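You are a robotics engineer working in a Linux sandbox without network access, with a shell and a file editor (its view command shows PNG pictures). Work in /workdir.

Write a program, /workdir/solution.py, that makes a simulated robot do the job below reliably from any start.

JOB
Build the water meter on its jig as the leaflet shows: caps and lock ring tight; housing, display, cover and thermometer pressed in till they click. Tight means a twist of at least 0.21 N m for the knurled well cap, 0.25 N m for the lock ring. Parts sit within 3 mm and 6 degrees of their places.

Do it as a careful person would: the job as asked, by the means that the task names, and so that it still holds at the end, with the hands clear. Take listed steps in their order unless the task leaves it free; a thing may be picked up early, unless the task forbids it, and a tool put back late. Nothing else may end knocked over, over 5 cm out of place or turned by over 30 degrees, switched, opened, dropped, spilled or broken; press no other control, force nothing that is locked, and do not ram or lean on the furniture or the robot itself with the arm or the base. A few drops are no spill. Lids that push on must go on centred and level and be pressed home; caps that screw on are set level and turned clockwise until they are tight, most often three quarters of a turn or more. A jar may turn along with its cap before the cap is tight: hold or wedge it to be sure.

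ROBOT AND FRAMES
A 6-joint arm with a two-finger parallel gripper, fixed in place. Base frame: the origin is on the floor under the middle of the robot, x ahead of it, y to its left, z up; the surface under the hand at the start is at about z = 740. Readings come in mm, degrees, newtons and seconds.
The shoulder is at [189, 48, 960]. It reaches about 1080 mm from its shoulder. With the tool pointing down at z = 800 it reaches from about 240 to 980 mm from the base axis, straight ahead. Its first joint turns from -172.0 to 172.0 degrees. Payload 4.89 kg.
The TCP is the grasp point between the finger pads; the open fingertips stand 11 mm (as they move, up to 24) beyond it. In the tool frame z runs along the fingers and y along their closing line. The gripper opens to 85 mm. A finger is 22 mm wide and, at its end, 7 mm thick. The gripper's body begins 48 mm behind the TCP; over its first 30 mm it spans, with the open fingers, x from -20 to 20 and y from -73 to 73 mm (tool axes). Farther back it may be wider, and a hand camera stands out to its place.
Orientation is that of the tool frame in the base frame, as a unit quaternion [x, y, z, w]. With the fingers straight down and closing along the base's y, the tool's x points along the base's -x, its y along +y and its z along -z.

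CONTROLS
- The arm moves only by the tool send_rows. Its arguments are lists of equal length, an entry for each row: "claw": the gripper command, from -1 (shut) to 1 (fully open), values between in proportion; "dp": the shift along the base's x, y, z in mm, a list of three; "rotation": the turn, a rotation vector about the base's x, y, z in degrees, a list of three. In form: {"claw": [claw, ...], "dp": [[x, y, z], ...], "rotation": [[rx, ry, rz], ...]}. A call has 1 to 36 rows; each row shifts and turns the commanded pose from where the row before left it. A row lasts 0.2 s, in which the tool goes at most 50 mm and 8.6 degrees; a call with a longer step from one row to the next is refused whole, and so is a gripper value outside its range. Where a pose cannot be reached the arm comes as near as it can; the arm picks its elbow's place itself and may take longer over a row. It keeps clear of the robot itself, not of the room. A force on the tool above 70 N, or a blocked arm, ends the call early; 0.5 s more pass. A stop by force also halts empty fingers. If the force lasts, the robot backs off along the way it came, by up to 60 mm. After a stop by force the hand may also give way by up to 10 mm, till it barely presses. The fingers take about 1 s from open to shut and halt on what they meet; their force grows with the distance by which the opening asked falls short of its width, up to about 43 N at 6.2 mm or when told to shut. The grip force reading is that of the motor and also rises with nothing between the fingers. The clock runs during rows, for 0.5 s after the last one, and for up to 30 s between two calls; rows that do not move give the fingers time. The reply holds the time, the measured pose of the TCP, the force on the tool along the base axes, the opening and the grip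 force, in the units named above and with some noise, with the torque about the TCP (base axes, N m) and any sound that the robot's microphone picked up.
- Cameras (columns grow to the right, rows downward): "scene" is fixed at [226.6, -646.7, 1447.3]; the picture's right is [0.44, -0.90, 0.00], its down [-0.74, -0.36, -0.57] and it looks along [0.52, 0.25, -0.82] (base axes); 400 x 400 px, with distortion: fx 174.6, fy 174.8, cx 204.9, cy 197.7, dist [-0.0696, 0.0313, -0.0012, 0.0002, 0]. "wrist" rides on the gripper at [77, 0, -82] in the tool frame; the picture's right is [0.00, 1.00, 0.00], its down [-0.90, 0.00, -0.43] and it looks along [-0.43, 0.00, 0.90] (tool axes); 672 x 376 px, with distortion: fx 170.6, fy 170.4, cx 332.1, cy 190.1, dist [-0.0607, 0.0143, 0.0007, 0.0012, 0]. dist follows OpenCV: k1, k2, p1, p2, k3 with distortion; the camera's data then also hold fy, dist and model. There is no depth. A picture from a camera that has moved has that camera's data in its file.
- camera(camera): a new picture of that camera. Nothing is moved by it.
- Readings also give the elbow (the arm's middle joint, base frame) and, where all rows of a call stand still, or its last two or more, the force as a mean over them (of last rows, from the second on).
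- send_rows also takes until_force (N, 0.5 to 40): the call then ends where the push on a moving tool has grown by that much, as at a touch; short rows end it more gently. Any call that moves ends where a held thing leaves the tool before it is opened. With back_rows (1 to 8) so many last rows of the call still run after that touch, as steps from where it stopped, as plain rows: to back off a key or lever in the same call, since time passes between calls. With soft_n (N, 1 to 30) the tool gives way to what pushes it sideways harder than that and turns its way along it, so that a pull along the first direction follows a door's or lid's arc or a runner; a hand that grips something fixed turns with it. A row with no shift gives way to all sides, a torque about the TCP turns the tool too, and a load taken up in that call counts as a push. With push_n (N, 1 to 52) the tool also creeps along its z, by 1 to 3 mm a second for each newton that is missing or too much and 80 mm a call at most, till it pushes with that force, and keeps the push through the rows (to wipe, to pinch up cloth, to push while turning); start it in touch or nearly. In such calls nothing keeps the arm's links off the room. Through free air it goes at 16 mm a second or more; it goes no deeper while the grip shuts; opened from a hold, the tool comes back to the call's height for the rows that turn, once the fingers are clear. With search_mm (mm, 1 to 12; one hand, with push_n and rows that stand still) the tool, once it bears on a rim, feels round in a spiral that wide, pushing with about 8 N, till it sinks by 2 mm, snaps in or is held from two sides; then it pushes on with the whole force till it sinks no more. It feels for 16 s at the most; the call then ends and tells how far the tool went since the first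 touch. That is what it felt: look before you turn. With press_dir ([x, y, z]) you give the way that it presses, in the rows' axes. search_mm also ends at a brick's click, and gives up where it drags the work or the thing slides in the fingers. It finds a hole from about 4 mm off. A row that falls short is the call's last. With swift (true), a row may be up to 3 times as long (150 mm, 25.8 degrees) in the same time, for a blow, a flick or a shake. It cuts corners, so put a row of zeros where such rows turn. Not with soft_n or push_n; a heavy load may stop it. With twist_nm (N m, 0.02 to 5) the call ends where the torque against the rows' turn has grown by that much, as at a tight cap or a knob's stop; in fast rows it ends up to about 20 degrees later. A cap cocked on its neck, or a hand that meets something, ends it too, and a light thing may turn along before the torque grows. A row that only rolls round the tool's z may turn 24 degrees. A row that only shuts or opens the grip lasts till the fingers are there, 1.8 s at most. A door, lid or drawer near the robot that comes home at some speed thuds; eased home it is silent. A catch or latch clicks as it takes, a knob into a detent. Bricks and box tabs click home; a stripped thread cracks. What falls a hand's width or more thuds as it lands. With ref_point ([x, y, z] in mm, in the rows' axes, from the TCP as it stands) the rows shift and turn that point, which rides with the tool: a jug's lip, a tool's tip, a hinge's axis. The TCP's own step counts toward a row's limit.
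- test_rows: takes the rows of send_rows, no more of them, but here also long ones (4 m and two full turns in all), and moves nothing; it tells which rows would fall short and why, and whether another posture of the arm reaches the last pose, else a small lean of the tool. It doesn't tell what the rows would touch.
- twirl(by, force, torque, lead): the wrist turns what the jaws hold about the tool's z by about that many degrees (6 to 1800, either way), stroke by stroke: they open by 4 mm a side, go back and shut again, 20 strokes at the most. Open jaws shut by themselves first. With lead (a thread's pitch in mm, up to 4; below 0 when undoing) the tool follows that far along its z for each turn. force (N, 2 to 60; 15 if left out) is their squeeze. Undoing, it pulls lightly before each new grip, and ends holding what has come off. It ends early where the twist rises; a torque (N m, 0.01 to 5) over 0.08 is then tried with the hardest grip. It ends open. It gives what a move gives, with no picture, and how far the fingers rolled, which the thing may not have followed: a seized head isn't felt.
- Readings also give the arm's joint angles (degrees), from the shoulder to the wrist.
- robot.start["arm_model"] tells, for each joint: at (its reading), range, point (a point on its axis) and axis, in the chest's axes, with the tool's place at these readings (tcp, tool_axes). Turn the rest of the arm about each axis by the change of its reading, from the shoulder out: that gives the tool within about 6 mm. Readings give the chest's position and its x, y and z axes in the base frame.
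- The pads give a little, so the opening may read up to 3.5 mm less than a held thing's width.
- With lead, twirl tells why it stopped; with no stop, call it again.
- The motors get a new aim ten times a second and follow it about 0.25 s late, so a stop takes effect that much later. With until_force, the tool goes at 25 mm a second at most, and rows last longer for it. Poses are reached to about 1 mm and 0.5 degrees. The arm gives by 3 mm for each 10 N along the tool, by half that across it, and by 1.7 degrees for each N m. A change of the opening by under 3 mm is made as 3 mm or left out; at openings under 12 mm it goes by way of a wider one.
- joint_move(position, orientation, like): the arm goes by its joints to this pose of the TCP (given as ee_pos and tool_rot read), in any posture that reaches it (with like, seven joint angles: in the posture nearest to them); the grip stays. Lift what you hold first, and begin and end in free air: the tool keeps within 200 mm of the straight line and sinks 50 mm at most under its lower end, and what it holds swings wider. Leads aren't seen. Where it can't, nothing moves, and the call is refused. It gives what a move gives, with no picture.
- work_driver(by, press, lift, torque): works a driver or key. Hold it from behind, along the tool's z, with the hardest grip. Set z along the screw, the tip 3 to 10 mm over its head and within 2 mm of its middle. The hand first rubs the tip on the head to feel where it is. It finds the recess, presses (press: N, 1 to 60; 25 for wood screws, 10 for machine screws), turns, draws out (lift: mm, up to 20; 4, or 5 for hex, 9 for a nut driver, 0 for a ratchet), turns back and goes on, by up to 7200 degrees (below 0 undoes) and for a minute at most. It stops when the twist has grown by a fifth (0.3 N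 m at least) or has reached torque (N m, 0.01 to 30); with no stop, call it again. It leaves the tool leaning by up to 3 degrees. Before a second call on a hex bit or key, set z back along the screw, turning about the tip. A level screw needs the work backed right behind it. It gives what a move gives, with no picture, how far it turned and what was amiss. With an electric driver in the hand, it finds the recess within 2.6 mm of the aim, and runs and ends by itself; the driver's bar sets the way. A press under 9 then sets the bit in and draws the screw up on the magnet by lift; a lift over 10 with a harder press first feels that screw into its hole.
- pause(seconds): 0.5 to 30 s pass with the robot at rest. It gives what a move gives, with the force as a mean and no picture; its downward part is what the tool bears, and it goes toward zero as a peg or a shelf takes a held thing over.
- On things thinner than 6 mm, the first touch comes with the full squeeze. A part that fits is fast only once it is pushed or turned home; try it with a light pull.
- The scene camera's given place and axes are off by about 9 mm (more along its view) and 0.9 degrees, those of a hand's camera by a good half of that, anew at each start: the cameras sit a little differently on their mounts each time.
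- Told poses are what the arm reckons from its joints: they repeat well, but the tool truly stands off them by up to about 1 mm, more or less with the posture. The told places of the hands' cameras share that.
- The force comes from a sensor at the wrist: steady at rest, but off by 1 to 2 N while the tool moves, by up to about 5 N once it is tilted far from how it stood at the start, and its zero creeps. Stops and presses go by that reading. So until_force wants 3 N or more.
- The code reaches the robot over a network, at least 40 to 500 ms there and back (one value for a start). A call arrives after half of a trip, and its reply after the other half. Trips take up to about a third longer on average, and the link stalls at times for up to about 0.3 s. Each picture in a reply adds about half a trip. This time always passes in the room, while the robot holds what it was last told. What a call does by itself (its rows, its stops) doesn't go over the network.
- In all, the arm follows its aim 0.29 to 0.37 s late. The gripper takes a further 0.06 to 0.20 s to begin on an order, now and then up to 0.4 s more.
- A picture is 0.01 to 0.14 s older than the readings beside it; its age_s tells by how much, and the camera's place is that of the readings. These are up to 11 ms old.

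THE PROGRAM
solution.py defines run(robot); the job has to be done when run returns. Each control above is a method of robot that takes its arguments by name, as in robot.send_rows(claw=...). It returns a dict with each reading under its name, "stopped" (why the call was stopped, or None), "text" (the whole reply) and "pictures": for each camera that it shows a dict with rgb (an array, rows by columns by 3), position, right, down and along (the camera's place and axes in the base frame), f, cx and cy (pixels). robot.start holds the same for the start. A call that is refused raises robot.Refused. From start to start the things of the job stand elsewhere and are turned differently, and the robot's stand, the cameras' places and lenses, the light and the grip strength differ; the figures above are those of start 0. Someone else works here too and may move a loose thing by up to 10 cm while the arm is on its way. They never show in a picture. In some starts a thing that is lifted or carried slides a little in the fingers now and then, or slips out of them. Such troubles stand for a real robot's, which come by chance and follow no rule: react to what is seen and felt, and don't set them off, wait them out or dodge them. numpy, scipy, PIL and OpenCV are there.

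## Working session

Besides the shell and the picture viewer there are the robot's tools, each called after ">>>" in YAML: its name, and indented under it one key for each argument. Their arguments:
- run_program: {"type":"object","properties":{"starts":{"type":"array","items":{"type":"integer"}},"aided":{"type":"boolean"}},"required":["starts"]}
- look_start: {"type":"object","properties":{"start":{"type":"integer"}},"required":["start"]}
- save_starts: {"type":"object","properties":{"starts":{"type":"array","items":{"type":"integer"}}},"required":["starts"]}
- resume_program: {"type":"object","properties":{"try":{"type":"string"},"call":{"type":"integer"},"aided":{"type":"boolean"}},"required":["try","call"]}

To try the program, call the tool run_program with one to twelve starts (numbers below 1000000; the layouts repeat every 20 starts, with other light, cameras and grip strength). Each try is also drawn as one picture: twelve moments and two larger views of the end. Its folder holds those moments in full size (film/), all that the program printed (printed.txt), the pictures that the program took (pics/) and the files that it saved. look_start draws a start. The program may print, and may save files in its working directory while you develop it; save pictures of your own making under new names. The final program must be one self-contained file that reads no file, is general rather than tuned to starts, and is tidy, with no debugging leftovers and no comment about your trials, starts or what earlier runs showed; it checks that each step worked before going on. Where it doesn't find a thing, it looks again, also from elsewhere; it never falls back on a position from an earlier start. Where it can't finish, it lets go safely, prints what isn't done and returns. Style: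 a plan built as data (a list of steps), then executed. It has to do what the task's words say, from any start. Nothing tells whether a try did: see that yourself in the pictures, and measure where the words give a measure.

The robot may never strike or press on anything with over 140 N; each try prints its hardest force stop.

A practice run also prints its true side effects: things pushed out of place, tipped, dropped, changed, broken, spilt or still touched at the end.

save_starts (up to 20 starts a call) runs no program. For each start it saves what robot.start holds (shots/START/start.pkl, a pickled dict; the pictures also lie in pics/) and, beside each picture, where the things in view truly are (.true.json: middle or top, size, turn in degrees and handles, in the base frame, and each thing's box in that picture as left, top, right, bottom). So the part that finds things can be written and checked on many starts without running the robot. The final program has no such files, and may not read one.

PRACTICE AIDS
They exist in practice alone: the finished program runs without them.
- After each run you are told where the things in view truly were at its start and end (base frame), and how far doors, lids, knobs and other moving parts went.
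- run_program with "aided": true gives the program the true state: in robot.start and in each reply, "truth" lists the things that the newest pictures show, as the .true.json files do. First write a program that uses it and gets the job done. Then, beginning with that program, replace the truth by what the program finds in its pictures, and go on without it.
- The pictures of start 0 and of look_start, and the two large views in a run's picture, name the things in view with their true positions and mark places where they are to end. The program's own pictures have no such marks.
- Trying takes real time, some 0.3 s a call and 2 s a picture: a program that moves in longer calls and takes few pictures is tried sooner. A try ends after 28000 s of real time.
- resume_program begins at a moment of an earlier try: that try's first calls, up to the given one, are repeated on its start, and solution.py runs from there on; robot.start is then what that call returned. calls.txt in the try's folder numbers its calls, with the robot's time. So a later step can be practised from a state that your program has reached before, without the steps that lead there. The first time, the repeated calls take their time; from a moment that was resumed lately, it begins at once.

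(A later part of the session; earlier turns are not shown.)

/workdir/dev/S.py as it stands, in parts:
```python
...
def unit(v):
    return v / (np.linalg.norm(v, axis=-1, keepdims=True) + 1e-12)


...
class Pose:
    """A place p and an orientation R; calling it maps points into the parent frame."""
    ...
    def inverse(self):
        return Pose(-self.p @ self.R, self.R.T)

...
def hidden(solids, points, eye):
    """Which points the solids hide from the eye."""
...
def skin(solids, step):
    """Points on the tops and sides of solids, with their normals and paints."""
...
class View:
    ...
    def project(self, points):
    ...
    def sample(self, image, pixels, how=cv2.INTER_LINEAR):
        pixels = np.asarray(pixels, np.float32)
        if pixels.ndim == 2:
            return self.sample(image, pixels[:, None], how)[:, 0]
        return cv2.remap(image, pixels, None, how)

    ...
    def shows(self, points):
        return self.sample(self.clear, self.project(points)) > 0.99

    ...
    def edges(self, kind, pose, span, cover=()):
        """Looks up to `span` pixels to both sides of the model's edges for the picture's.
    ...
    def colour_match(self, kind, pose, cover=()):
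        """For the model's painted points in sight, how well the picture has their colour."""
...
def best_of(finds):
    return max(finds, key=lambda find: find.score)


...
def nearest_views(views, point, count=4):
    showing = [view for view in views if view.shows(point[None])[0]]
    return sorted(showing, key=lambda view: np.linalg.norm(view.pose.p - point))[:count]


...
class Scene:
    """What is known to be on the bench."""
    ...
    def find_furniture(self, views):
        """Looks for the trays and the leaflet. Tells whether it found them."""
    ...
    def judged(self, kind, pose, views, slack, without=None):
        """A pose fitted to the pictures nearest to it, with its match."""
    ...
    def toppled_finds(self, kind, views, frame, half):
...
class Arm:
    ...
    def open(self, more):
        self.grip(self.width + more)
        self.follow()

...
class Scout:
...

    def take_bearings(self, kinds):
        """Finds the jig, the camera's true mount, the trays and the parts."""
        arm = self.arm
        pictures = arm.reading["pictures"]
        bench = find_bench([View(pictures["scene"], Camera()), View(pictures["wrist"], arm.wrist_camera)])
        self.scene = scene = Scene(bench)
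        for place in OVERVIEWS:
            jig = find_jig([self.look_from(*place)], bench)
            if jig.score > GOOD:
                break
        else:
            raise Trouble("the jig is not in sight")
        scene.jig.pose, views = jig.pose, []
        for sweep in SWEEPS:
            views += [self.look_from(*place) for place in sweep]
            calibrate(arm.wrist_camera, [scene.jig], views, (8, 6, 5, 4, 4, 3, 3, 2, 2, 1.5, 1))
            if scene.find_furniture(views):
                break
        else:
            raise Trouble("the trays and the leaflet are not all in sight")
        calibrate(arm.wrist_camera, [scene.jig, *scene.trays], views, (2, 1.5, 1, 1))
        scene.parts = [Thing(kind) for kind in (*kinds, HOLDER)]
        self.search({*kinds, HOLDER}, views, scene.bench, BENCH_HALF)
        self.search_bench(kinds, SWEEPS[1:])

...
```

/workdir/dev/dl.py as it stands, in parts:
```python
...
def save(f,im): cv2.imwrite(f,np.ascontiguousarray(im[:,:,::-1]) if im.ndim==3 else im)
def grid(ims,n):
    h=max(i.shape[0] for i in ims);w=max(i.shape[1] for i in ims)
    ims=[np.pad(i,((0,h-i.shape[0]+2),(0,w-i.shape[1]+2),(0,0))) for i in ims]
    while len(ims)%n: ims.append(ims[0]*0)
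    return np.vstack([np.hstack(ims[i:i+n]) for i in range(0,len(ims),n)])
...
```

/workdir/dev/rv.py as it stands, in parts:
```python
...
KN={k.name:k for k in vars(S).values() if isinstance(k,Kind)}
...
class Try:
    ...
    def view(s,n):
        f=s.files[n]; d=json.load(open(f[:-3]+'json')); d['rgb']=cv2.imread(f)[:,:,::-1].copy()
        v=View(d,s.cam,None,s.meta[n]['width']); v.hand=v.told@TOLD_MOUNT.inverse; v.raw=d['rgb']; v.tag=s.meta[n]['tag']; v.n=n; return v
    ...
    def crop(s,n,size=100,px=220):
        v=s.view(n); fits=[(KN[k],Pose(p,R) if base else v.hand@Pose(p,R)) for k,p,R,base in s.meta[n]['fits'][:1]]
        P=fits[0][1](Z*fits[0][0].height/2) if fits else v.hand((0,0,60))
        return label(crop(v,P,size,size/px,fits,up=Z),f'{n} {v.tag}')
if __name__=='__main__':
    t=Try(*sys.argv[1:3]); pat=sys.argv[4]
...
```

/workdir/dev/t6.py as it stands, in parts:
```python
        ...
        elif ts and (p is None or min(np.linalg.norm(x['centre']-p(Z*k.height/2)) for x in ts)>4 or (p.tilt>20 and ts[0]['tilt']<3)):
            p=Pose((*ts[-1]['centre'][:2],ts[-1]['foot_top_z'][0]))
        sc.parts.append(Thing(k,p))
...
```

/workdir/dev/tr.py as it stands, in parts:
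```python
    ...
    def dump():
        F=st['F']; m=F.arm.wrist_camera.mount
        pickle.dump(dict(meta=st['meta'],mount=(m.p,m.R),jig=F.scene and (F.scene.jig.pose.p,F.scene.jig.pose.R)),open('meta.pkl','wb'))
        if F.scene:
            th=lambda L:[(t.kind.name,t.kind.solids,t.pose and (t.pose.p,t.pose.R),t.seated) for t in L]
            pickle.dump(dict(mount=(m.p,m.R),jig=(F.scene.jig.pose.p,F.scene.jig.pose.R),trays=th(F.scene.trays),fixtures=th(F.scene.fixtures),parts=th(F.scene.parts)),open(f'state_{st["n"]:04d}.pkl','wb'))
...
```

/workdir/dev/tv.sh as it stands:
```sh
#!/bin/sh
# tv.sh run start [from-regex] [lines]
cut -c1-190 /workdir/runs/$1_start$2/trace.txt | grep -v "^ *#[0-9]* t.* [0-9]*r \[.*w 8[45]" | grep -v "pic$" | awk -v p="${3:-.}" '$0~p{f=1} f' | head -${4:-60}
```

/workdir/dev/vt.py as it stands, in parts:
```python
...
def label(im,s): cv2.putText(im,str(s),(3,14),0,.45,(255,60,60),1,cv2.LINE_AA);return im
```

```bash
cd /workdir/runs; for s in 122 128 139; do echo == $s; grep -B18 "tighten" 017_start$s/trace.txt | awk '/tighten/{print; next} /Tz/{match($0,/Tz [^ ]+ w [^ ]+ q [^ ]+/); printf "%s | ", substr($0,RSTART,RLENGTH)}' | cut -c1-520; done; ls 017_start122; cat 017_start122/printed.txt
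```

```text
== 122
Tz 0.0 w 30.7 q -135 | Tz 0.06 w 30.7 q -37 | Tz -0.06 w 30.7 q -25 | Tz 0.19 w 30.7 q -23 | Tz 0.24 w 30.7 q -20 | Tz 0.23 w 30.7 q -18 | Tz 0.25 w 30.7 q -15 | Tz 0.28 w 30.7 q -12 | Tz 0.27 w 30.7 q -10 | Tz 0.21 w 30.7 q -7 | Tz 0.16 w 30.7 q -4 | Tz 0.18 w 30.7 q -2 | Tz 0.26 w 30.4 q 1 | Tz 0.36 w 30.4 q 4 | Tz 0.34 w 30.4 q 6 | Tz 0.38 w 30.4 q 9 | Tz 0.32 w 30.4 q 11 | Tz 0.46 w 30.4 q 14 |   tighten -> True
Tz 0.01 w 30.7 q -135 | Tz 0.03 w 30.7 q 54 | Tz -0.08 w 30.7 q 80 | Tz 0.19 w 30.7 q 82 | Tz 0.22 w 30.7 q 84 | Tz 0.24 w 30.7 q 87 | Tz 0.27 w 30.7 q 90 | Tz 0.27 w 30.7 q 92 | Tz 0.26 w 30.7 q 95 | Tz 0.27 w 30.7 q 98 | Tz 0.29 w 30.7 q 100 | Tz 0.3 w 30.7 q 103 | Tz 0.29 w 30.7 q 105 | Tz 0.24 w 30.7 q 108 | Tz 0.31 w 30.7 q 110 | Tz 0.34 w 30.7 q 113 | Tz 0.36 w 30.7 q 116 | Tz 0.34 w 30.7 q 118 |   tighten -> True
Tz 0.0 w 67.5 q 135 | Tz 0.0 w 67.5 q -135 | Tz 0.01 w 58.4 q -135 | Tz 0.05 w 58.4 q 135 | Tz 0.01 w 67.5 q 135 | Tz 0.0 w 67.5 q -135 | Tz -0.04 w 58.4 q -135 | Tz 0.02 w 58.4 q 135 | Tz 0.02 w 67.5 q 135 | Tz 0.01 w 67.5 q -134 | Tz -0.03 w 58.4 q -135 | Tz 0.04 w 57.9 q -37 | Tz -0.29 w 57.9 q -26 | Tz 0.26 w 57.9 q -26 | Tz 0.5 w 57.9 q -25 | Tz 0.43 w 57.9 q -24 | Tz 0.48 w 57.9 q -22 | Tz 0.63 w 58.4 q -21 |   tighten -> True
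== 128
Tz -0.02 w 39.5 q 135 | Tz -0.01 w 39.5 q -135 | Tz 0.0 w 30.7 q -135 | Tz 0.04 w 30.7 q -50 | Tz -0.14 w 30.4 q -34 | Tz 0.15 w 30.4 q -32 | Tz 0.2 w 30.4 q -29 | Tz 0.19 w 30.4 q -27 | Tz 0.17 w 30.4 q -24 | Tz 0.2 w 30.4 q -22 | Tz 0.25 w 30.4 q -19 | Tz 0.34 w 30.4 q -16 | Tz 0.37 w 30.4 q -14 | Tz 0.41 w 30.4 q -12 | Tz 0.42 w 30.4 q -9 | Tz 0.33 w 30.4 q -6 | Tz 0.43 w 30.7 q -4 | Tz 0.52 w 30.7 q -1 |   tighten -> True
Tz -0.01 w 30.7 q -135 | Tz 0.03 w 30.7 q 54 | Tz -0.07 w 30.7 q 80 | Tz 0.15 w 30.7 q 82 | Tz 0.18 w 30.7 q 84 | Tz 0.23 w 30.7 q 87 | Tz 0.27 w 30.7 q 89 | Tz 0.29 w 30.7 q 92 | Tz 0.35 w 30.7 q 94 | Tz 0.33 w 30.7 q 97 | Tz 0.33 w 30.7 q 100 | Tz 0.38 w 30.7 q 102 | Tz 0.39 w 30.7 q 105 | Tz 0.38 w 30.7 q 108 | Tz 0.4 w 30.7 q 110 | Tz 0.36 w 30.7 q 113 | Tz 0.37 w 30.7 q 116 | Tz 0.3 w 30.7 q 118 |   tighten -> True
Tz 0.05 w 58.5 q 135 | Tz -0.01 w 67.6 q 135 | Tz -0.01 w 67.6 q -135 | Tz -0.02 w 58.5 q -135 | Tz 0.04 w 58.5 q 135 | Tz 0.0 w 67.6 q 135 | Tz 0.01 w 67.6 q -135 | Tz -0.04 w 58.5 q -135 | Tz 0.05 w 58.5 q 135 | Tz 0.01 w 67.6 q 134 | Tz 0.0 w 67.6 q -135 | Tz -0.05 w 58.5 q -135 | Tz -0.07 w 58.5 q -37 | Tz -0.51 w 58.5 q -26 | Tz 0.43 w 58.5 q -27 | Tz 0.34 w 58.5 q -25 | Tz 0.63 w 58.5 q -24 | Tz 0.65 w 58.5 q -23 |   tighten -> True
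== 139
Tz 0.01 w 30.8 q -135 | Tz 0.03 w 30.8 q -38 | Tz -0.06 w 30.8 q -26 | Tz 0.12 w 30.8 q -23 | Tz 0.21 w 30.8 q -21 | Tz 0.26 w 30.8 q -18 | Tz 0.23 w 30.8 q -15 | Tz 0.34 w 30.8 q -13 | Tz 0.38 w 30.8 q -10 | Tz 0.37 w 30.8 q -8 | Tz 0.39 w 30.8 q -5 | Tz 0.35 w 30.8 q -2 | Tz 0.34 w 30.8 q 0 | Tz 0.37 w 30.8 q 3 | Tz 0.35 w 30.8 q 6 | Tz 0.29 w 30.8 q 8 | Tz 0.29 w 30.8 q 11 | Tz 0.23 w 30.8 q 14 |   tighten -> True
Tz 0.0 w 39.6 q 135 | Tz 0.02 w 39.6 q -135 | Tz 0.03 w 30.4 q -135 | Tz 0.05 w 30.4 q 135 | Tz -0.01 w 39.6 q 135 | Tz 0.01 w 39.6 q -135 | Tz 0.02 w 30.4 q -135 | Tz 0.08 w 30.4 q -63 | Tz -0.07 w 30.4 q -51 | Tz 0.18 w 30.4 q -49 | Tz 0.29 w 30.4 q -47 | Tz 0.2 w 30.4 q -44 | Tz 0.32 w 30.4 q -41 | Tz 0.28 w 30.4 q -39 | Tz 0.37 w 30.4 q -36 | Tz 0.41 w 30.4 q -34 | Tz 0.41 w 30.8 q -31 | Tz 0.43 w 30.8 q -28 |   tighten -> True
Tz 0.02 w 67.7 q 135 | Tz 0.0 w 67.7 q -135 | Tz 0.03 w 58.0 q -135 | Tz 0.05 w 58.0 q 135 | Tz 0.02 w 67.1 q 135 | Tz 0.01 w 67.1 q -135 | Tz 0.04 w 58.0 q -135 | Tz 0.05 w 58.0 q 135 | Tz 0.04 w 67.1 q 135 | Tz 0.0 w 67.1 q -135 | Tz 0.04 w 57.6 q -135 | Tz 0.07 w 57.6 q -24 | Tz -0.12 w 57.6 q -12 | Tz 0.44 w 57.6 q -11 | Tz 0.38 w 57.6 q -10 | Tz 0.4 w 57.6 q -9 | Tz 0.51 w 57.6 q -7 | Tz 0.9 w 57.6 q -6 |   tighten -> True
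calls.txt
film
film.png
meta.pkl
pics
printed.txt
solution.py
state_0062.pkl
state_0076.pkl
state_0091.pkl
state_0138.pkl
state_0185.pkl
state_0198.pkl
state_0210.pkl
state_0223.pkl
state_0236.pkl
state_0249.pkl
state_0287.pkl
state_0300.pkl
state_0317.pkl
state_0331.pkl
state_0348.pkl
state_0364.pkl
state_0382.pkl
state_0418.pkl
state_0435.pkl
state_0437.pkl
trace.txt
The water meter is built.
```

```bash
cd /workdir/dev; python3 -c "
import cv2,glob,dl
ims=[cv2.resize(cv2.imread(f'/workdir/runs/017_start{s}/pics/000_scene.png')[:,:,::-1],None,fx=1.3,fy=1.3,interpolation=cv2.INTER_CUBIC) for s in (122,203,139,129,211,137)]
dl.save('a.png',dl.grid(ims,3))
"; ls /workdir/runs/017_start203/film | head -20; grep -n "STOP\|!!" /workdir/runs/017_start203/trace.txt | cut -c1-200
```

```text
00_0s.png
01_13s.png
02_23s.png
03_34s.png
04_51s.png
05_95s.png
06_107s.png
07_154s.png
08_178s.png
09_209s.png
10_238s.png
11_266s.png
119:   #71 t265.9 15r [ 65.3 329.5 297.7] F [-4.2  6.6 -0.1] Tz -0.17 w 84.8 q -78 STOP row 15: the force on the tool passed its limit at 7
120:   !! the arm was stopped (stopped in row 15: the force on the tool passed its limit at 70 N (the readings are from after the stop); the commanded pose is now the measured one)
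```

View /workdir/dev/a.png

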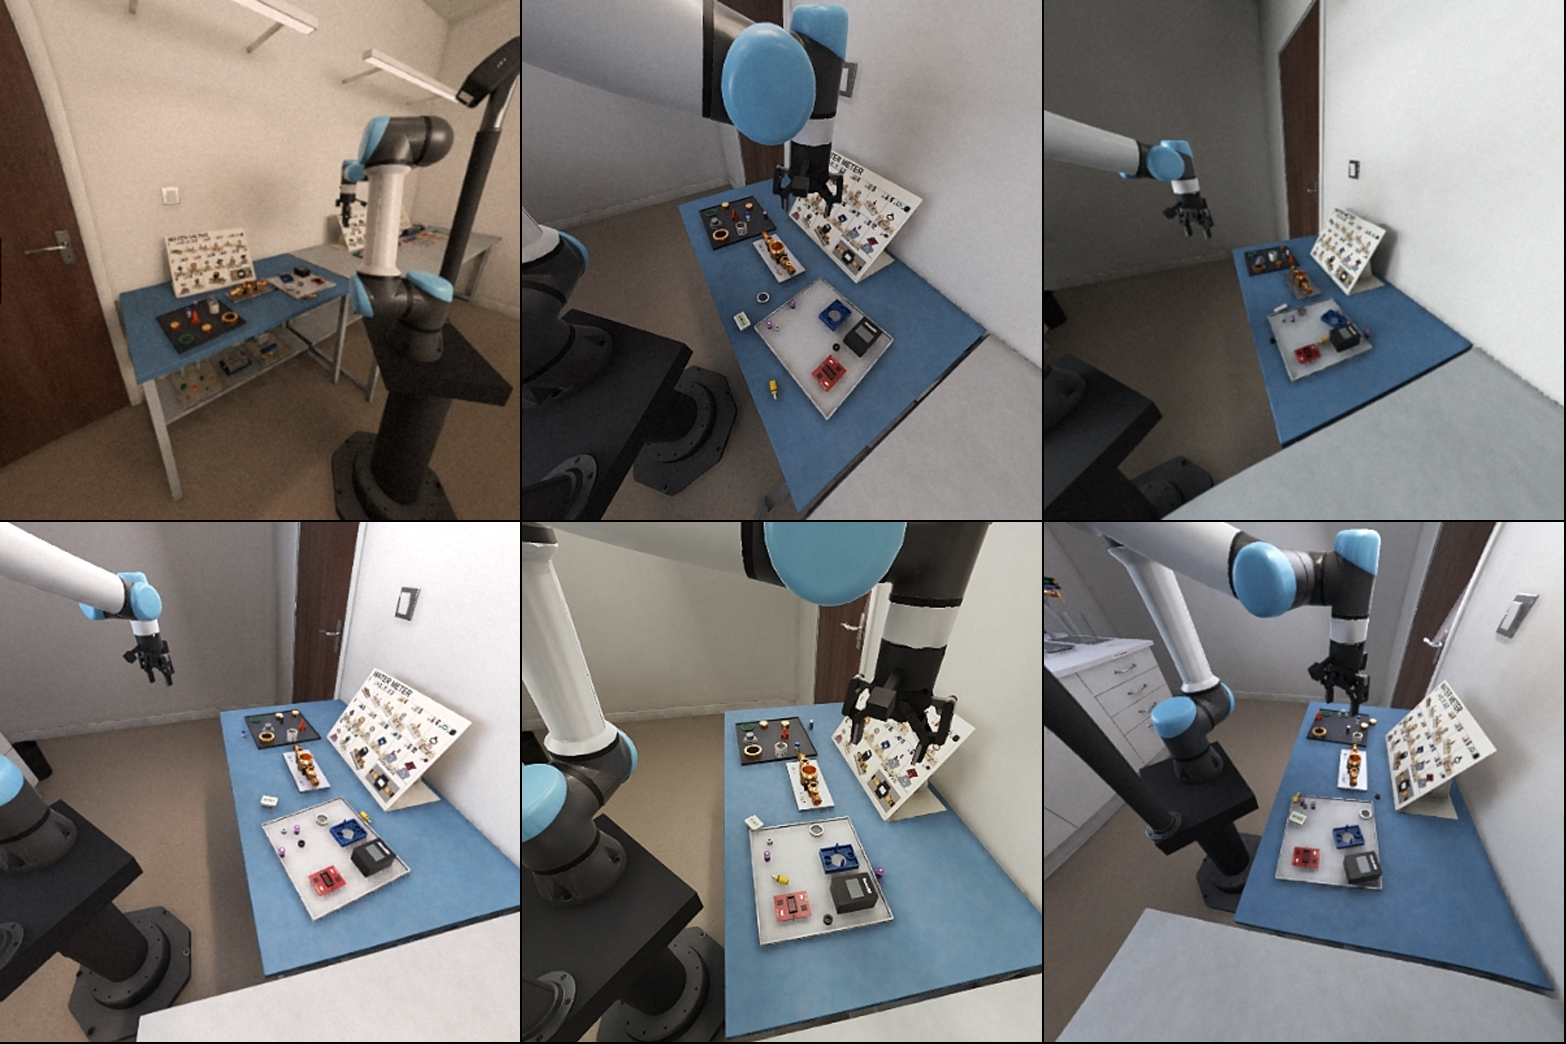

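```bash
cd /workdir/dev; cat > t16.py <<'EOF'
"""edge / colour split of the scores at the true places in survey + close views"""
from rv import *
def split(kind,pose,views,cover=()):
    _, _, o, q = map(np.concatenate, zip(*(v.edges(kind, pose, 1.5, cover) for v in views)))
    c = np.concatenate([view.colour_match(kind, pose, cover) for view in views])
    return np.mean(q*np.exp(-.5*(o/.7)**2)), q.mean(), c.mean()
def truths(t,ns):
    T={}
    for n in ns:
        for x in t.meta[n]['truth']: T[x['name'],tuple(np.round(np.array(x['centre'])/6))]=x
    return list(T.values())
if __name__=='__main__':
  for a in sys.argv[1:]:
    run,s=a.split(':'); t=Try(run,s); ns=[n for n,e in t.meta.items() if e['tag'].strip()=='take_bearings'][1:14]; V=[t.view(n) for n in ns]
    sc=Scene(t.jig@Pose((0,60,0))); sc.find_furniture(V); out=[]
    print(a,'grain',np.mean([v.grain for v in V]).round(4),'jig',np.round(split(JIG,t.jig,V[4:9]),2),'mean rgb',np.mean([v.rgb[:200].mean((0,1)) for v in V],0))
    for x in sorted(truths(t,ns),key=lambda x:x['name']):
        k=KN.get(x['name'])
        if not k or not k.holds or x['tilt']>3: continue
        pose=Pose((*x['centre'][:2],x['foot_top_z'][0]),yaw=x['yaw'])
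        f=max((sc.judged(k,pose@Pose(yaw=y),V,STANDING) for y in (0,90)),key=lambda f:f.score)
        e,q,c=split(k,f.pose,nearest_views(V,f.middle))
        out.append(f"{k.name.split()[-1][:6] if 'ring' not in k.name else k.name[:4]} {e:.2f},{q:.2f},{c:.2f}")
    print('   ',*out,sep=' | ')
EOF
python3 t16.py 17:122 17:203 17:139 17:211 17:130 17:201
```

```text
17:122 grain 0.0098 jig [0.69 0.88 0.93] mean rgb [0.39 0.41 0.42]
    | seal 0.74,0.90,0.88 | block 0.79,0.90,0.98 | magnet 0.49,0.61,1.00 | cover 0.77,0.88,0.93 | housin 0.59,0.80,0.75 | impell 0.52,0.74,1.00 | cap 0.65,0.83,1.00 | cap 0.60,0.82,1.00 | cell 0.52,0.67,0.77 | cell 0.54,0.73,0.78 | lock 0.75,0.92,1.00 | meas 0.78,0.93,0.99 | strain 0.56,0.71,0.98 | board 0.64,0.77,0.92 | cartri 0.73,0.85,0.96 | bell 0.66,0.82,0.97 | shie 0.61,0.87,1.00
17:203 grain 0.0079 jig [0.64 0.84 0.95] mean rgb [0.4  0.42 0.45]
    | seal 0.67,0.82,0.85 | block 0.73,0.90,0.99 | magnet 0.47,0.81,0.91 | cover 0.58,0.84,0.90 | housin 0.45,0.73,0.65 | impell 0.54,0.69,1.00 | cap 0.63,0.82,1.00 | cap 0.60,0.79,1.00 | cell 0.56,0.73,0.84 | cell 0.51,0.71,0.86 | lock 0.62,0.87,1.00 | meas 0.74,0.95,1.00 | strain 0.57,0.71,0.97 | board 0.56,0.79,0.94 | cartri 0.64,0.80,0.86 | bell 0.63,0.81,0.94 | shie 0.49,0.88,0.89
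17:139 grain 0.0109 jig [0.69 0.87 0.94] mean rgb [0.37 0.42 0.48]
    | seal 0.71,0.88,0.97 | magnet 0.46,0.64,0.93 | cover 0.73,0.86,0.89 | housin 0.58,0.78,0.94 | impell 0.52,0.71,0.96 | cap 0.61,0.81,0.99 | cap 0.69,0.82,1.00 | cell 0.65,0.82,0.91 | cell 0.36,0.48,0.55 | lock 0.75,0.88,0.95 | meas 0.77,0.91,1.00 | strain 0.53,0.69,0.96 | board 0.66,0.79,0.90 | cartri 0.66,0.78,0.96 | bell 0.64,0.82,0.97 | shie 0.55,0.81,1.00
17:211 grain 0.0083 jig [0.73 0.89 0.95] mean rgb [0.52 0.52 0.52]
    | seal 0.80,0.90,0.85 | magnet 0.61,0.87,0.93 | cover 0.76,0.90,0.82 | housin 0.68,0.85,0.47 | impell 0.57,0.71,0.96 | cap 0.79,0.91,0.94 | cap 0.84,0.93,0.95 | cell 0.72,0.89,0.79 | cell 0.56,0.72,0.81 | lock 0.81,0.93,0.97 | meas 0.78,0.94,0.99 | strain 0.80,0.93,0.96 | board 0.69,0.81,0.93 | cartri 0.66,0.80,0.84 | bell 0.72,0.88,0.95 | shie 0.75,0.90,1.00
17:130 grain 0.0082 jig [0.74 0.91 0.94] mean rgb [0.37 0.39 0.41]
    | seal 0.81,0.93,0.98 | block 0.85,0.95,0.96 | magnet 0.72,0.84,1.00 | cover 0.80,0.89,0.88 | housin 0.66,0.84,0.78 | impell 0.62,0.77,1.00 | cap 0.72,0.88,1.00 | cap 0.74,0.85,1.00 | cell 0.74,0.88,0.88 | cell 0.70,0.86,0.87 | lock 0.82,0.92,1.00 | meas 0.79,0.96,0.99 | strain 0.66,0.76,0.99 | board 0.79,0.88,0.92 | cartri 0.62,0.78,0.96 | bell 0.69,0.85,0.98 | shie 0.71,0.89,1.00
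17:201 grain 0.0082 jig [0.73 0.89 0.95] mean rgb [0.44 0.46 0.47]
    | seal 0.79,0.91,0.87 | block 0.77,0.89,1.00 | magnet 0.54,0.73,0.90 | cover 0.73,0.90,0.82 | housin 0.64,0.84,0.71 | impell 0.61,0.75,1.00 | cap 0.73,0.84,1.00 | cap 0.65,0.82,0.96 | cell 0.60,0.80,0.83 | cell 0.59,0.79,0.82 | lock 0.81,0.91,1.00 | meas 0.79,0.95,0.99 | strain 0.57,0.71,0.98 | board 0.69,0.80,0.93 | cartri 0.59,0.81,0.96 | bell 0.69,0.85,0.95 | shie 0.61,0.88,0.99
```

```bash
cd /workdir/dev; cat > t17.py <<'EOF'
"""crops of a kind at its true place in the nearest views: t17.py kindname size run:start ..."""
from t16 import *
name,size=sys.argv[1],float(sys.argv[2]); ims=[]
for a in sys.argv[3:]:
    run,s=a.split(':')[:2]; t=Try(run,s); ns=[n for n,e in t.meta.items() if e['tag'].strip()=='take_bearings'][1:14]; V=[t.view(n) for n in ns]
    sc=Scene(t.jig@Pose((0,60,0))); sc.find_furniture(V)
    for x in truths(t,ns):
        if name not in x['name'] or 'holder' in x['name']: continue
        k=KN[x['name']]; pose=Pose((*x['centre'][:2],x['foot_top_z'][0]),yaw=x['yaw'])
        f=max((sc.judged(k,pose@Pose(yaw=y),V,STANDING) for y in (0,90)),key=lambda f:f.score)
        for v in nearest_views(V,f.middle)[:2]:
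            e,q,c=split(k,f.pose,[v])
            ims.append(label(crop(v,f.middle,size,size/200,[],up=Z),f'{s} {e:.2f} {c:.2f}'))
            ims.append(label(crop(v,f.middle,size,size/200,[(k,f.pose)],up=Z),f'{(f.middle-x["centre"]).round(1)}'))
dl.save('a.png',dl.grid(ims,8))
EOF
python3 t17.py cell 45 17:139 17:203 17:211; cp a.png b.png; python3 t17.py housing 120 17:211 17:203 17:122 17:130
```

```text
(no output)
```

View /workdir/dev/b.png

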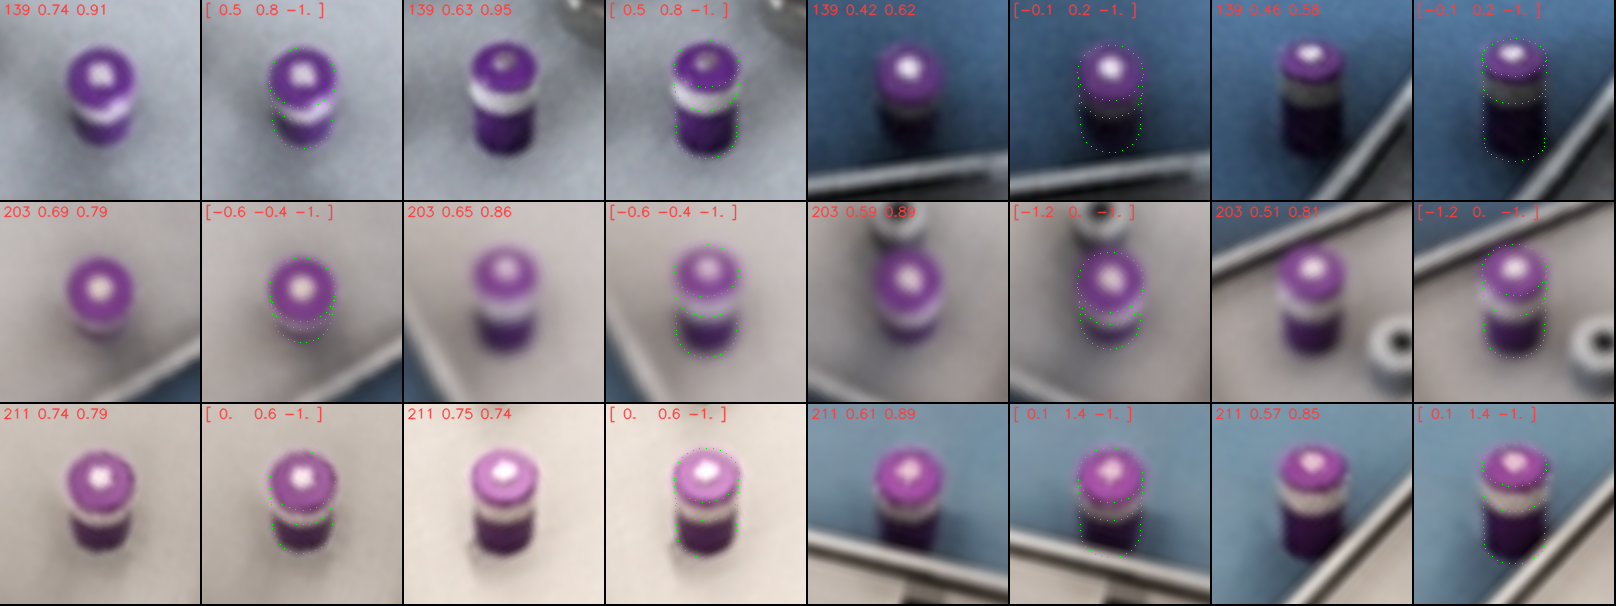

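View /workdir/dev/a.png

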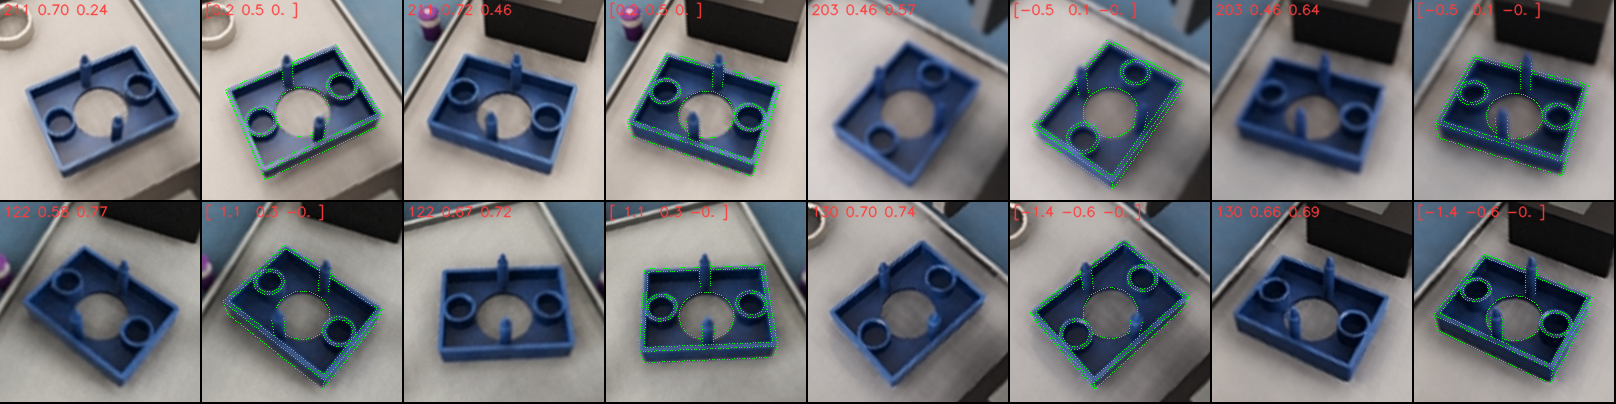

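```bash
cd /workdir/runs; for f in 01[5-7]_start*/trace.txt; do awk -v f=$f '/^ *==/{k=$0} /left the tool|slipped out/{ if ($0 ~ /#/) {print f, k; print "    " p2; print "    " p1; print "    " substr($0,1,170)} } {p2=p1; p1=substr($0,1,120)}' $f; done | cut -c1-200
```

```text
016_start100/trace.txt == knurled well cap real 1099
      lower
       #127 t302.4 3r [-231.9   -7.    97.7] F [ 0.9  2.7 -1.6] Tz 0.0 w 30.4 q 4 
       #128 t304.2 11r [-83.7  -3.9 116.3] F [ 1.4  2.  -0.2] Tz -0.01 w 0.0 q 24 STOP row 6: the held thing left the tool; the commanded 
016_start109/trace.txt == lock ring real 1921
      lower
       #301 t631.0 3r [-211.8  -84.5   96.2] F [-1.  -0.4 -1.4] Tz 0.01 w 58.4 q 7 
       #302 t633.8 10r [ -0.4  -0.1 150. ] F [-1.5  0.5  0.4] Tz 0.03 w 15.3 q 4 STOP row 10: the held thing left the tool; the commanded
016_start110/trace.txt == impeller real 1577
     park
      lower
       #725 t1531.2 3r [  15.7 -146.1   90.7] F [ 0.6  0.5 -0.1] Tz 0.0 w 7.2 q -73 STOP row 3: the held thing left the tool; the commanded 
016_start118/trace.txt == shield ring real 2361
     insert
      lower
       #307 t698.0 3r [252.7 -91.6  89.3] F [0.5 0.1 0.1] Tz -0.01 w 28.0 q 6 STOP row 3: the held thing left the tool; the commanded 
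017_start126/trace.txt == head housing real 2167
      #302 t691.8 8r until_force=4 [ -0.1   0.8 113.9] F [-0.2  0.4  1. ] Tz 0.0 w 69.6 q -80 STOP row 8: the force on the t
      #303 t694.8 8r push_n=25.4 [  0.2   1.2 111.7] F [-1.7  1.7 19. ] Tz 0.0 w 70.7 q -80  heard: snap
      #304 t697.4 8r push_n=2.4 [ -0.1   0.2 113. ] F [ 0.8 -0.3  0.4] Tz 0.01 w 68.9 q -80 STOP row 8: the held thing left the tool; the commanded 
017_start128/trace.txt == lithium cell real 2616
      #338 t785.4 2r [ 224.8 -222.5   44.2] F [-1.1  1.5 -1. ] Tz -0.02 w 28.3 q -26 
      #339 t787.1 5r until_force=5 [ 225.8 -223.3   26.3] F [-0.4  0.8 -1.3] Tz -0.03 w 28.1 q -26 
      #340 t788.4 3r [ 225.6 -223.6   27.5] F [-1.4  2.3  1.8] Tz -0.06 w 4.7 q -26 STOP row 2: the held thing left the tool; the commanded 
017_start137/trace.txt == plug-in thermometer real 2698
      lower
       #380 t849.8 3r [ 190.3 -173.2   92.5] F [-0.1  1.6  1.2] Tz 0.04 w 14.0 q 74 
       #381 t855.7 25r [  -1.8 -140.4   93. ] F [-0.4  1.2  0.9] Tz 0.01 w 9.1 q -68 STOP row 25: the held thing left the tool; the commanded
```

```bash
cd /workdir/dev; cat > t18.py <<'EOF'
"""collect colour samples per (kind, paint, top/side) at true places; and per-start white"""
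from t16 import *
import collections,os
D=collections.defaultdict(dict); W={}
for d in sorted(glob.glob('/workdir/runs/01[67]_start*')):
    run,s=d.split('/')[-1].split('_start')
    try:
        t=Try(run,s); ns=[n for n,e in t.meta.items() if e['tag'].strip()=='take_bearings'][1:14]; V=[t.view(n) for n in ns]
        sc=Scene(t.jig@Pose((0,60,0))); assert sc.find_furniture(V)
    except Exception as e: print(s,'skip',repr(e)); continue
    g=sc.trays[0].pose(np.array([(x,y,4) for x in range(-120,121,10) for y in range(-115,116,10)]))
    w=[np.median(v.sample(v.rgb,v.project(g[v.shows(g)])),0) for v in V if v.shows(g).mean()>.5]
    W[s]=np.mean(w,0); print(s,'white',np.mean(w,0),'ratio sd',np.std([a/a[1] for a in w],0),'level',np.round([a[1] for a in w],2),flush=True)
    for x in truths(t,ns):
        k=KN.get(x['name'])
        if not k or not k.holds: continue
        if x['tilt']>3:
            if k is not THERMOMETER: continue
            fr=Pose((*x['centre'][:2],740)); F=list(sc.toppled_finds(k,V,fr,(30,30)))
            if not F: continue
            f=best_of(F)
        else:
            pose=Pose((*x['centre'][:2],x['foot_top_z'][0]),yaw=x['yaw'])
            f=max((sc.judged(k,pose@Pose(yaw=y),V,STANDING) for y in (0,90)),key=lambda f:f.score)
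        points,normals,paints=skin(k.solids,max(2,round(k.radius/6)))
        for v in nearest_views(V,f.middle,3):
            eye=f.pose.inverse(v.pose.p); seen=(paints!='')&((unit(eye-points)*normals).sum(1)>.25)&~hidden(k.solids,points+.2*normals,eye)&v.shows(f.pose(points))
            c=v.sample(v.rgb,v.project(f.pose(points)))
            for p in set(paints[seen]):
                for top in (0,1):
                    m=seen&(paints==p)&((normals[:,2]>.5)==top)
                    if m.any(): D[k.name,p,top].setdefault(s,[]).append(c[m])
pickle.dump(({k:{s:np.vstack(a) for s,a in v.items()} for k,v in D.items()},W),open('col.pkl','wb'))
EOF
timeout 550 python3 t18.py
```

```text
100 white [0.7  0.67 0.66] ratio sd [0.   0.   0.01] level [0.74 0.61 0.62 0.62 0.74]
102 skip AssertionError()
106 white [0.57 0.55 0.55] ratio sd [0.   0.   0.01] level [0.6  0.55 0.53 0.47 0.59 0.56]
107 white [0.73 0.7  0.7 ] ratio sd [0.01 0.   0.01] level [0.76 0.73 0.64 0.69 0.7  0.68]
108 white [0.71 0.69 0.65] ratio sd [0. 0. 0.] level [0.74 0.67 0.63 0.62 0.73 0.71]
109 white [0.59 0.57 0.56] ratio sd [0.01 0.   0.01] level [0.65 0.55 0.57 0.51 0.58 0.57]
110 white [0.73 0.71 0.68] ratio sd [0.01 0.   0.01] level [0.75 0.67 0.64 0.7  0.66 0.81]
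113 white [0.67 0.68 0.7 ] ratio sd [0. 0. 0.] level [0.7  0.67 0.68 0.6  0.71 0.72]
116 white [0.57 0.55 0.54] ratio sd [0. 0. 0.] level [0.57 0.57 0.53 0.48 0.56 0.63]
117 white [0.75 0.76 0.77] ratio sd [0.01 0.   0.01] level [0.83 0.71 0.74 0.69 0.87 0.75]
118 white [0.48 0.45 0.47] ratio sd [0.02 0.   0.02] level [0.51 0.48 0.4  0.41 0.44 0.48]
119 white [0.68 0.64 0.61] ratio sd [0.01 0.   0.01] level [0.63 0.6  0.61 0.55 0.7  0.73]
122 white [0.58 0.57 0.54] ratio sd [0.02 0.   0.02] level [0.58 0.57 0.57 0.56 0.55 0.57]
126 white [0.69 0.67 0.67] ratio sd [0.01 0.   0.01] level [0.74 0.64 0.62 0.63 0.68 0.69]
128 white [0.66 0.63 0.61] ratio sd [0.01 0.   0.01] level [0.64 0.66 0.55 0.58 0.66 0.69]
129 skip FileNotFoundError(2, 'No such file or directory')
130 white [0.63 0.6  0.59] ratio sd [0.01 0.   0.01] level [0.65 0.59 0.57 0.58 0.64 0.56]
133 white [0.7  0.73 0.74] ratio sd [0.   0.   0.01] level [0.78 0.7  0.69 0.74 0.72 0.74]
137 white [0.63 0.62 0.64] ratio sd [0.01 0.   0.01] level [0.66 0.62 0.66 0.56 0.62 0.63]
139 white [0.58 0.6  0.62] ratio sd [0.01 0.   0.01] level [0.66 0.59 0.56 0.51 0.6  0.65]
201 white [0.7  0.68 0.64] ratio sd [0.   0.   0.01] level [0.73 0.66 0.65 0.63 0.7  0.67]
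203 white [0.68 0.65 0.64] ratio sd [0.01 0.   0.01] level [0.71 0.61 0.64 0.61 0.7  0.64]
211 white [0.78 0.74 0.7 ] ratio sd [0.01 0.   0.  ] level [0.74 0.81 0.72 0.71 0.71 0.75]
212 white [0.71 0.66 0.64] ratio sd [0.01 0.   0.01] level [0.7  0.64 0.64 0.61 0.68 0.71]
```

```bash
cd /workdir/dev; sh tv.sh 017 126 "== head housing" 48 | cut -c1-170; echo; sh tv.sh 017 128 "#33[0-9] " 30 | cut -c1-170
```

```text
== head housing real 2167
 plan -> c0.1 g0.0 w58 [lean0 yaw-53 +14]->[lean0 yaw-0 +14] True
 pick
  #283 t654.2 11r [266.7   4.5  84.2] F [ 0.6 -0.1  0. ] Tz 0.02 w 72.1 q 37 
  #284 t655.4 2r [266.5   4.7  75.8] F [ 0.4 -0.1  0.2] Tz 0.01 w 72.1 q 37 
  #285 pic TRUE [265.8   4.4][ 4. 42.] y127 t0
  hover <head housing 0.38 [266.3   4.7   4. ] y127 t0.0> moved [-0.4  0.6 -0. ]
  #286 t656.6 2r [266.5   4.5  60.6] F [0.7 0.2 0.1] Tz 0.01 w 72.1 q 37 
  #287 t659.2 9r until_force=5 [266.7   4.9  25.9] F [0.8 0.  0.4] Tz 0.01 w 72.1 q 37 
  #288 t661.1 3r [266.7   4.9  26. ] F [0.6 0.2 2. ] Tz 0.0 w 58.1 q 37 
 insert
  lower
   #289 t662.6 3r [266.6   4.9  82.3] F [ 0.6  0.  -0.7] Tz 0.0 w 58.1 q 37 
   #290 t665.5 11r [ -0.    0.7 132.4] F [ 0.7 -0.1  0. ] Tz 0.01 w 58.1 q 11 
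   #291 t668.5 11r until_force=4 [ -0.3   0.1 103.4] F [0.7 0.  0.7] Tz 0.0 w 58.1 q 11 STOP row 11: the force on the tool changed by as much as
  height 1.2
 click
  #292 t670.3 3r [  0.1   0.6 103.8] F [0.  0.5 0.3] Tz 0.0 w 58.1 q 11 
  #293 t672.6 8r push_n=14 [ -0.1   0.6 103.5] F [-2.9  2.3 14. ] Tz 0.01 w 58.1 q 11 
  #294 t674.9 8r push_n=22 [  0.    0.6 103.5] F [-1.6  3.3 20.4] Tz 0.01 w 58.1 q 11 
  #295 t677.2 8r push_n=28 [ -0.    0.7 103.4] F [-3.3  4.4 27. ] Tz 0.01 w 58.1 q 11 
  #296 t679.6 8r push_n=34 [ -0.    0.7 103.3] F [-4.3  5.4 33.6] Tz 0.0 w 58.1 q 11 
  #297 t681.9 8r push_n=2 [  0.1   0.6 103.7] F [0.  0.5 2.7] Tz 0.01 w 58.1 q 11 
  #298 t683.6 3r [ -0.    0.6 102.5] F [ 0.2 -0.3  0.2] Tz 0.01 w 72.8 q 11 
  #299 t685.1 3r [  0.    0.6 150.3] F [ 0.2 -0.3 -0.4] Tz 0.01 w 72.8 q 11 
  #300 t688.4 13r [ -0.    0.3 128.2] F [ 0.5 -0.1 -0.2] Tz -0.01 w 69.6 q -80 
  #301 t689.6 2r [ -0.1   0.4 124.2] F [ 0.6 -0.3  0.4] Tz 0.03 w 69.6 q -80 
  #302 t691.8 8r until_force=4 [ -0.1   0.8 113.9] F [-0.2  0.4  1. ] Tz 0.0 w 69.6 q -80 STOP row 8: the force on the tool changed by as much as 
  #303 t694.8 8r push_n=25.4 [  0.2   1.2 111.7] F [-1.7  1.7 19. ] Tz 0.0 w 70.7 q -80  heard: snap
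  #304 t697.4 8r push_n=2.4 [ -0.1   0.2 113. ] F [ 0.8 -0.3  0.4] Tz 0.01 w 68.9 q -80 STOP row 8: the held thing left the tool; the commanded 
  !! it slipped out of the fingers
 click
 check
  #305 t698.7 3r [ -0.   0. 158.] F [ 0.5 -0.2 -0.3] Tz 0.01 w 68.9 q -80 
  #306 pic TRUE [-0.  0.][ 80. 118.] y-180 t0
  sight_in_seat -> <head housing 0.36 [-0.4  0.5 79.9] y0 t0.4>
== lithium cell real 2366
 plan -> c0.0 g0.0 w14.3 [lean0 yaw-30 +14]->[lean0 yaw15 +14] True
 pick
  #307 t704.3 17r [ 344.5 -195.4   85.4] F [0.5 0.1 0.1] Tz 0.01 w 28.7 q -6 
  #308 t705.4 2r [ 344.9 -194.9   65.6] F [0.5 0.  0.1] Tz 0.0 w 28.7 q -6 
  #309 pic TRUE [ 123.  -108.8][ 0. 25.] y38 t0 [ 344.4 -195.7][ 0. 25.] y-154 t0
  hover <lithium cell 0.44 [ 344.1 -195.3    0. ] y0 t0.0> moved [0.1 0.6 0. ]
  #310 t706.8 2r [ 344.1 -195.7   50.6] F [0.4 0.1 0.1] Tz 0.02 w 28.7 q -6 
  #311 t708.1 3r until_force=5 [ 344.4 -195.3   39. ] F [ 0.2 -0.2  0.5] Tz 0.0 w 28.7 q -6 
  #312 t710.1 3r [ 344.3 -195.4   39. ] F [0.1 0.  0.3] Tz 0.0 w 14.0 q -6 
 insert
  lower

   #330 t771.6 2r [  0.2  27.2 145.7] F [-0.9  0.1  0.6] Tz 0.01 w 14.3 q 1 
   #331 t774.2 10r until_force=4 [  0.1  27.6 122.9] F [-0.6  0.3  1.1] Tz 0.01 w 14.3 q 1 STOP row 10: the force on the tool changed by as much as
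  height -0.1
 #332 t775.9 3r [  0.1  27.6 122.9] F [-1.2  0.1  1.1] Tz 0.01 w 28.1 q 1 
 check
  #333 t777.3 3r [  0.2  27.2 168. ] F [-0.5  0.3  0.4] Tz 0.0 w 28.3 q 1 
  #334 pic TRUE [ 228.5 -197.7][-3. 17.] y174 t90 [ 0.9 27.2][ 84. 109.] y100 t0
  sight_in_seat -> <lithium cell 0.40 [ 0.5 27.  85.2] y0 t0.5>
== lithium cell real 2616
 plan -> c20.2 g13.2 w14.3 [lean41 yaw-6 +14]->[lean45 yaw120 +14] True
 pick
  #335 t783.0 13r [ 225.6 -220.1   87.4] F [-0.6  0.8 -0.7] Tz -0.01 w 28.3 q -27 
  #336 t784.1 2r [ 225.8 -221.3   59.3] F [-1.   1.2 -1.1] Tz -0.01 w 28.1 q -26 
  #337 pic TRUE [ 228.5 -197.7][-3. 17.] y174 t90 [ 0.9 27.2][ 84. 109.] y100 t0
  hover <lithium cell 0.40 [ 229.9 -186.1    7.7] y-97 t86.9> moved [-1.1  1.5  0.4]
  #338 t785.4 2r [ 224.8 -222.5   44.2] F [-1.1  1.5 -1. ] Tz -0.02 w 28.3 q -26 
  #339 t787.1 5r until_force=5 [ 225.8 -223.3   26.3] F [-0.4  0.8 -1.3] Tz -0.03 w 28.1 q -26 
  #340 t788.4 3r [ 225.6 -223.6   27.5] F [-1.4  2.3  1.8] Tz -0.06 w 4.7 q -26 STOP row 2: the held thing left the tool; the commanded 
  !! it slipped out of the fingers
 plan -> c20.3 g13.2 w14.3 [lean42 yaw-7 +14]->[lean45 yaw120 +14] True
 pick
  #341 t791.8 3r [ 225.3 -224.5   87.4] F [-0.7  1.7 -1.5] Tz -0.08 w 9.6 q -26 
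  #342 t793.1 3r [ 225.9 -222.5   87.4] F [-0.7  1.  -1.4] Tz -0.02 w 28.9 q -26 
  #343 t794.2 2r [ 225.8 -223.3   58.7] F [-0.8  1.2 -0.3] Tz -0.03 w 28.9 q -26 
  #344 pic TRUE [ 229.9 -193.5][-3. 17.] y174 t90
  hover <lithium cell 0.40 [ 230.7 -183.5    8.2] y-97 t87.1> moved [ 1.3 -2.5  0.5]
  #345 t795.5 2r [ 226.6 -220.2   44.6] F [-1.3  1.3 -0.7] Tz 0.01 w 28.9 q -26 
  #346 t797.2 5r until_force=5 [ 226.5 -220.5   26.6] F [-0.3  1.2 -1.1] Tz -0.06 w 28.9 q -26 
  #347 t798.9 3r [ 226.5 -220.6   26.7] F [-0.8  1.6 -0.6] Tz -0.04 w 9.6 q -26 
  #348 t800.6 3r [ 226.5 -220.6   26.7] F [-0.3  1.1 -0.7] Tz -0.05 w 28.3 q -26 
```

```bash
cd /workdir/dev; cat > t19.py <<'EOF'
from rv import *
ims=[]
for s in (201,211,212):
    t=Try(17,s)
    for n,e in t.meta.items():
        if e['tag'].endswith('flip'):
            k,p,R,_=e['fits'][-1]; k=KN[k]; v=t.view(n); size=max(50,2.6*max(k.radius,k.height/2))
            tt=[x for x in e['truth'] if x['name']==k.name]; P=Pose(p,R)(Z*k.height/2)
            if tt: P=min((np.array(x['centre']) for x in tt),key=lambda c:np.linalg.norm(c-P))
            ims.append(label(crop(v,P,size,size/170,[],up=Z),f'{s} {n} {e["tag"][:7]}'))
dl.save('a.png',dl.grid(ims,9))
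EOF
python3 t19.py; cat /workdir/runs/017_start2{01,11,12}/printed.txt
```

```text
STRAINER (0, 90, 0) 0.29 90 [90]
STRAINER it is not where it was
LOCK_RING (0, 90, 0) 0.03 90 [90]
LOCK_RING it is not where it was
MAGNET no move
HOUSING it is not where it was
DISPLAY (90, 0, 0) 0.36 90 [90]
DISPLAY no move
CAP (0, 90, 0) 0.52 90 [0, 90]
CAP (180, 0, 0) 0.57 180 [0, 180]
COVER (0, 90, 0) 0.34 90 [90]
COVER (180, 0, 0) 0.25 180 [180]
CELL (0, 90, 0) 0.31 90 [90]
CELL no move
BOARD no move
```

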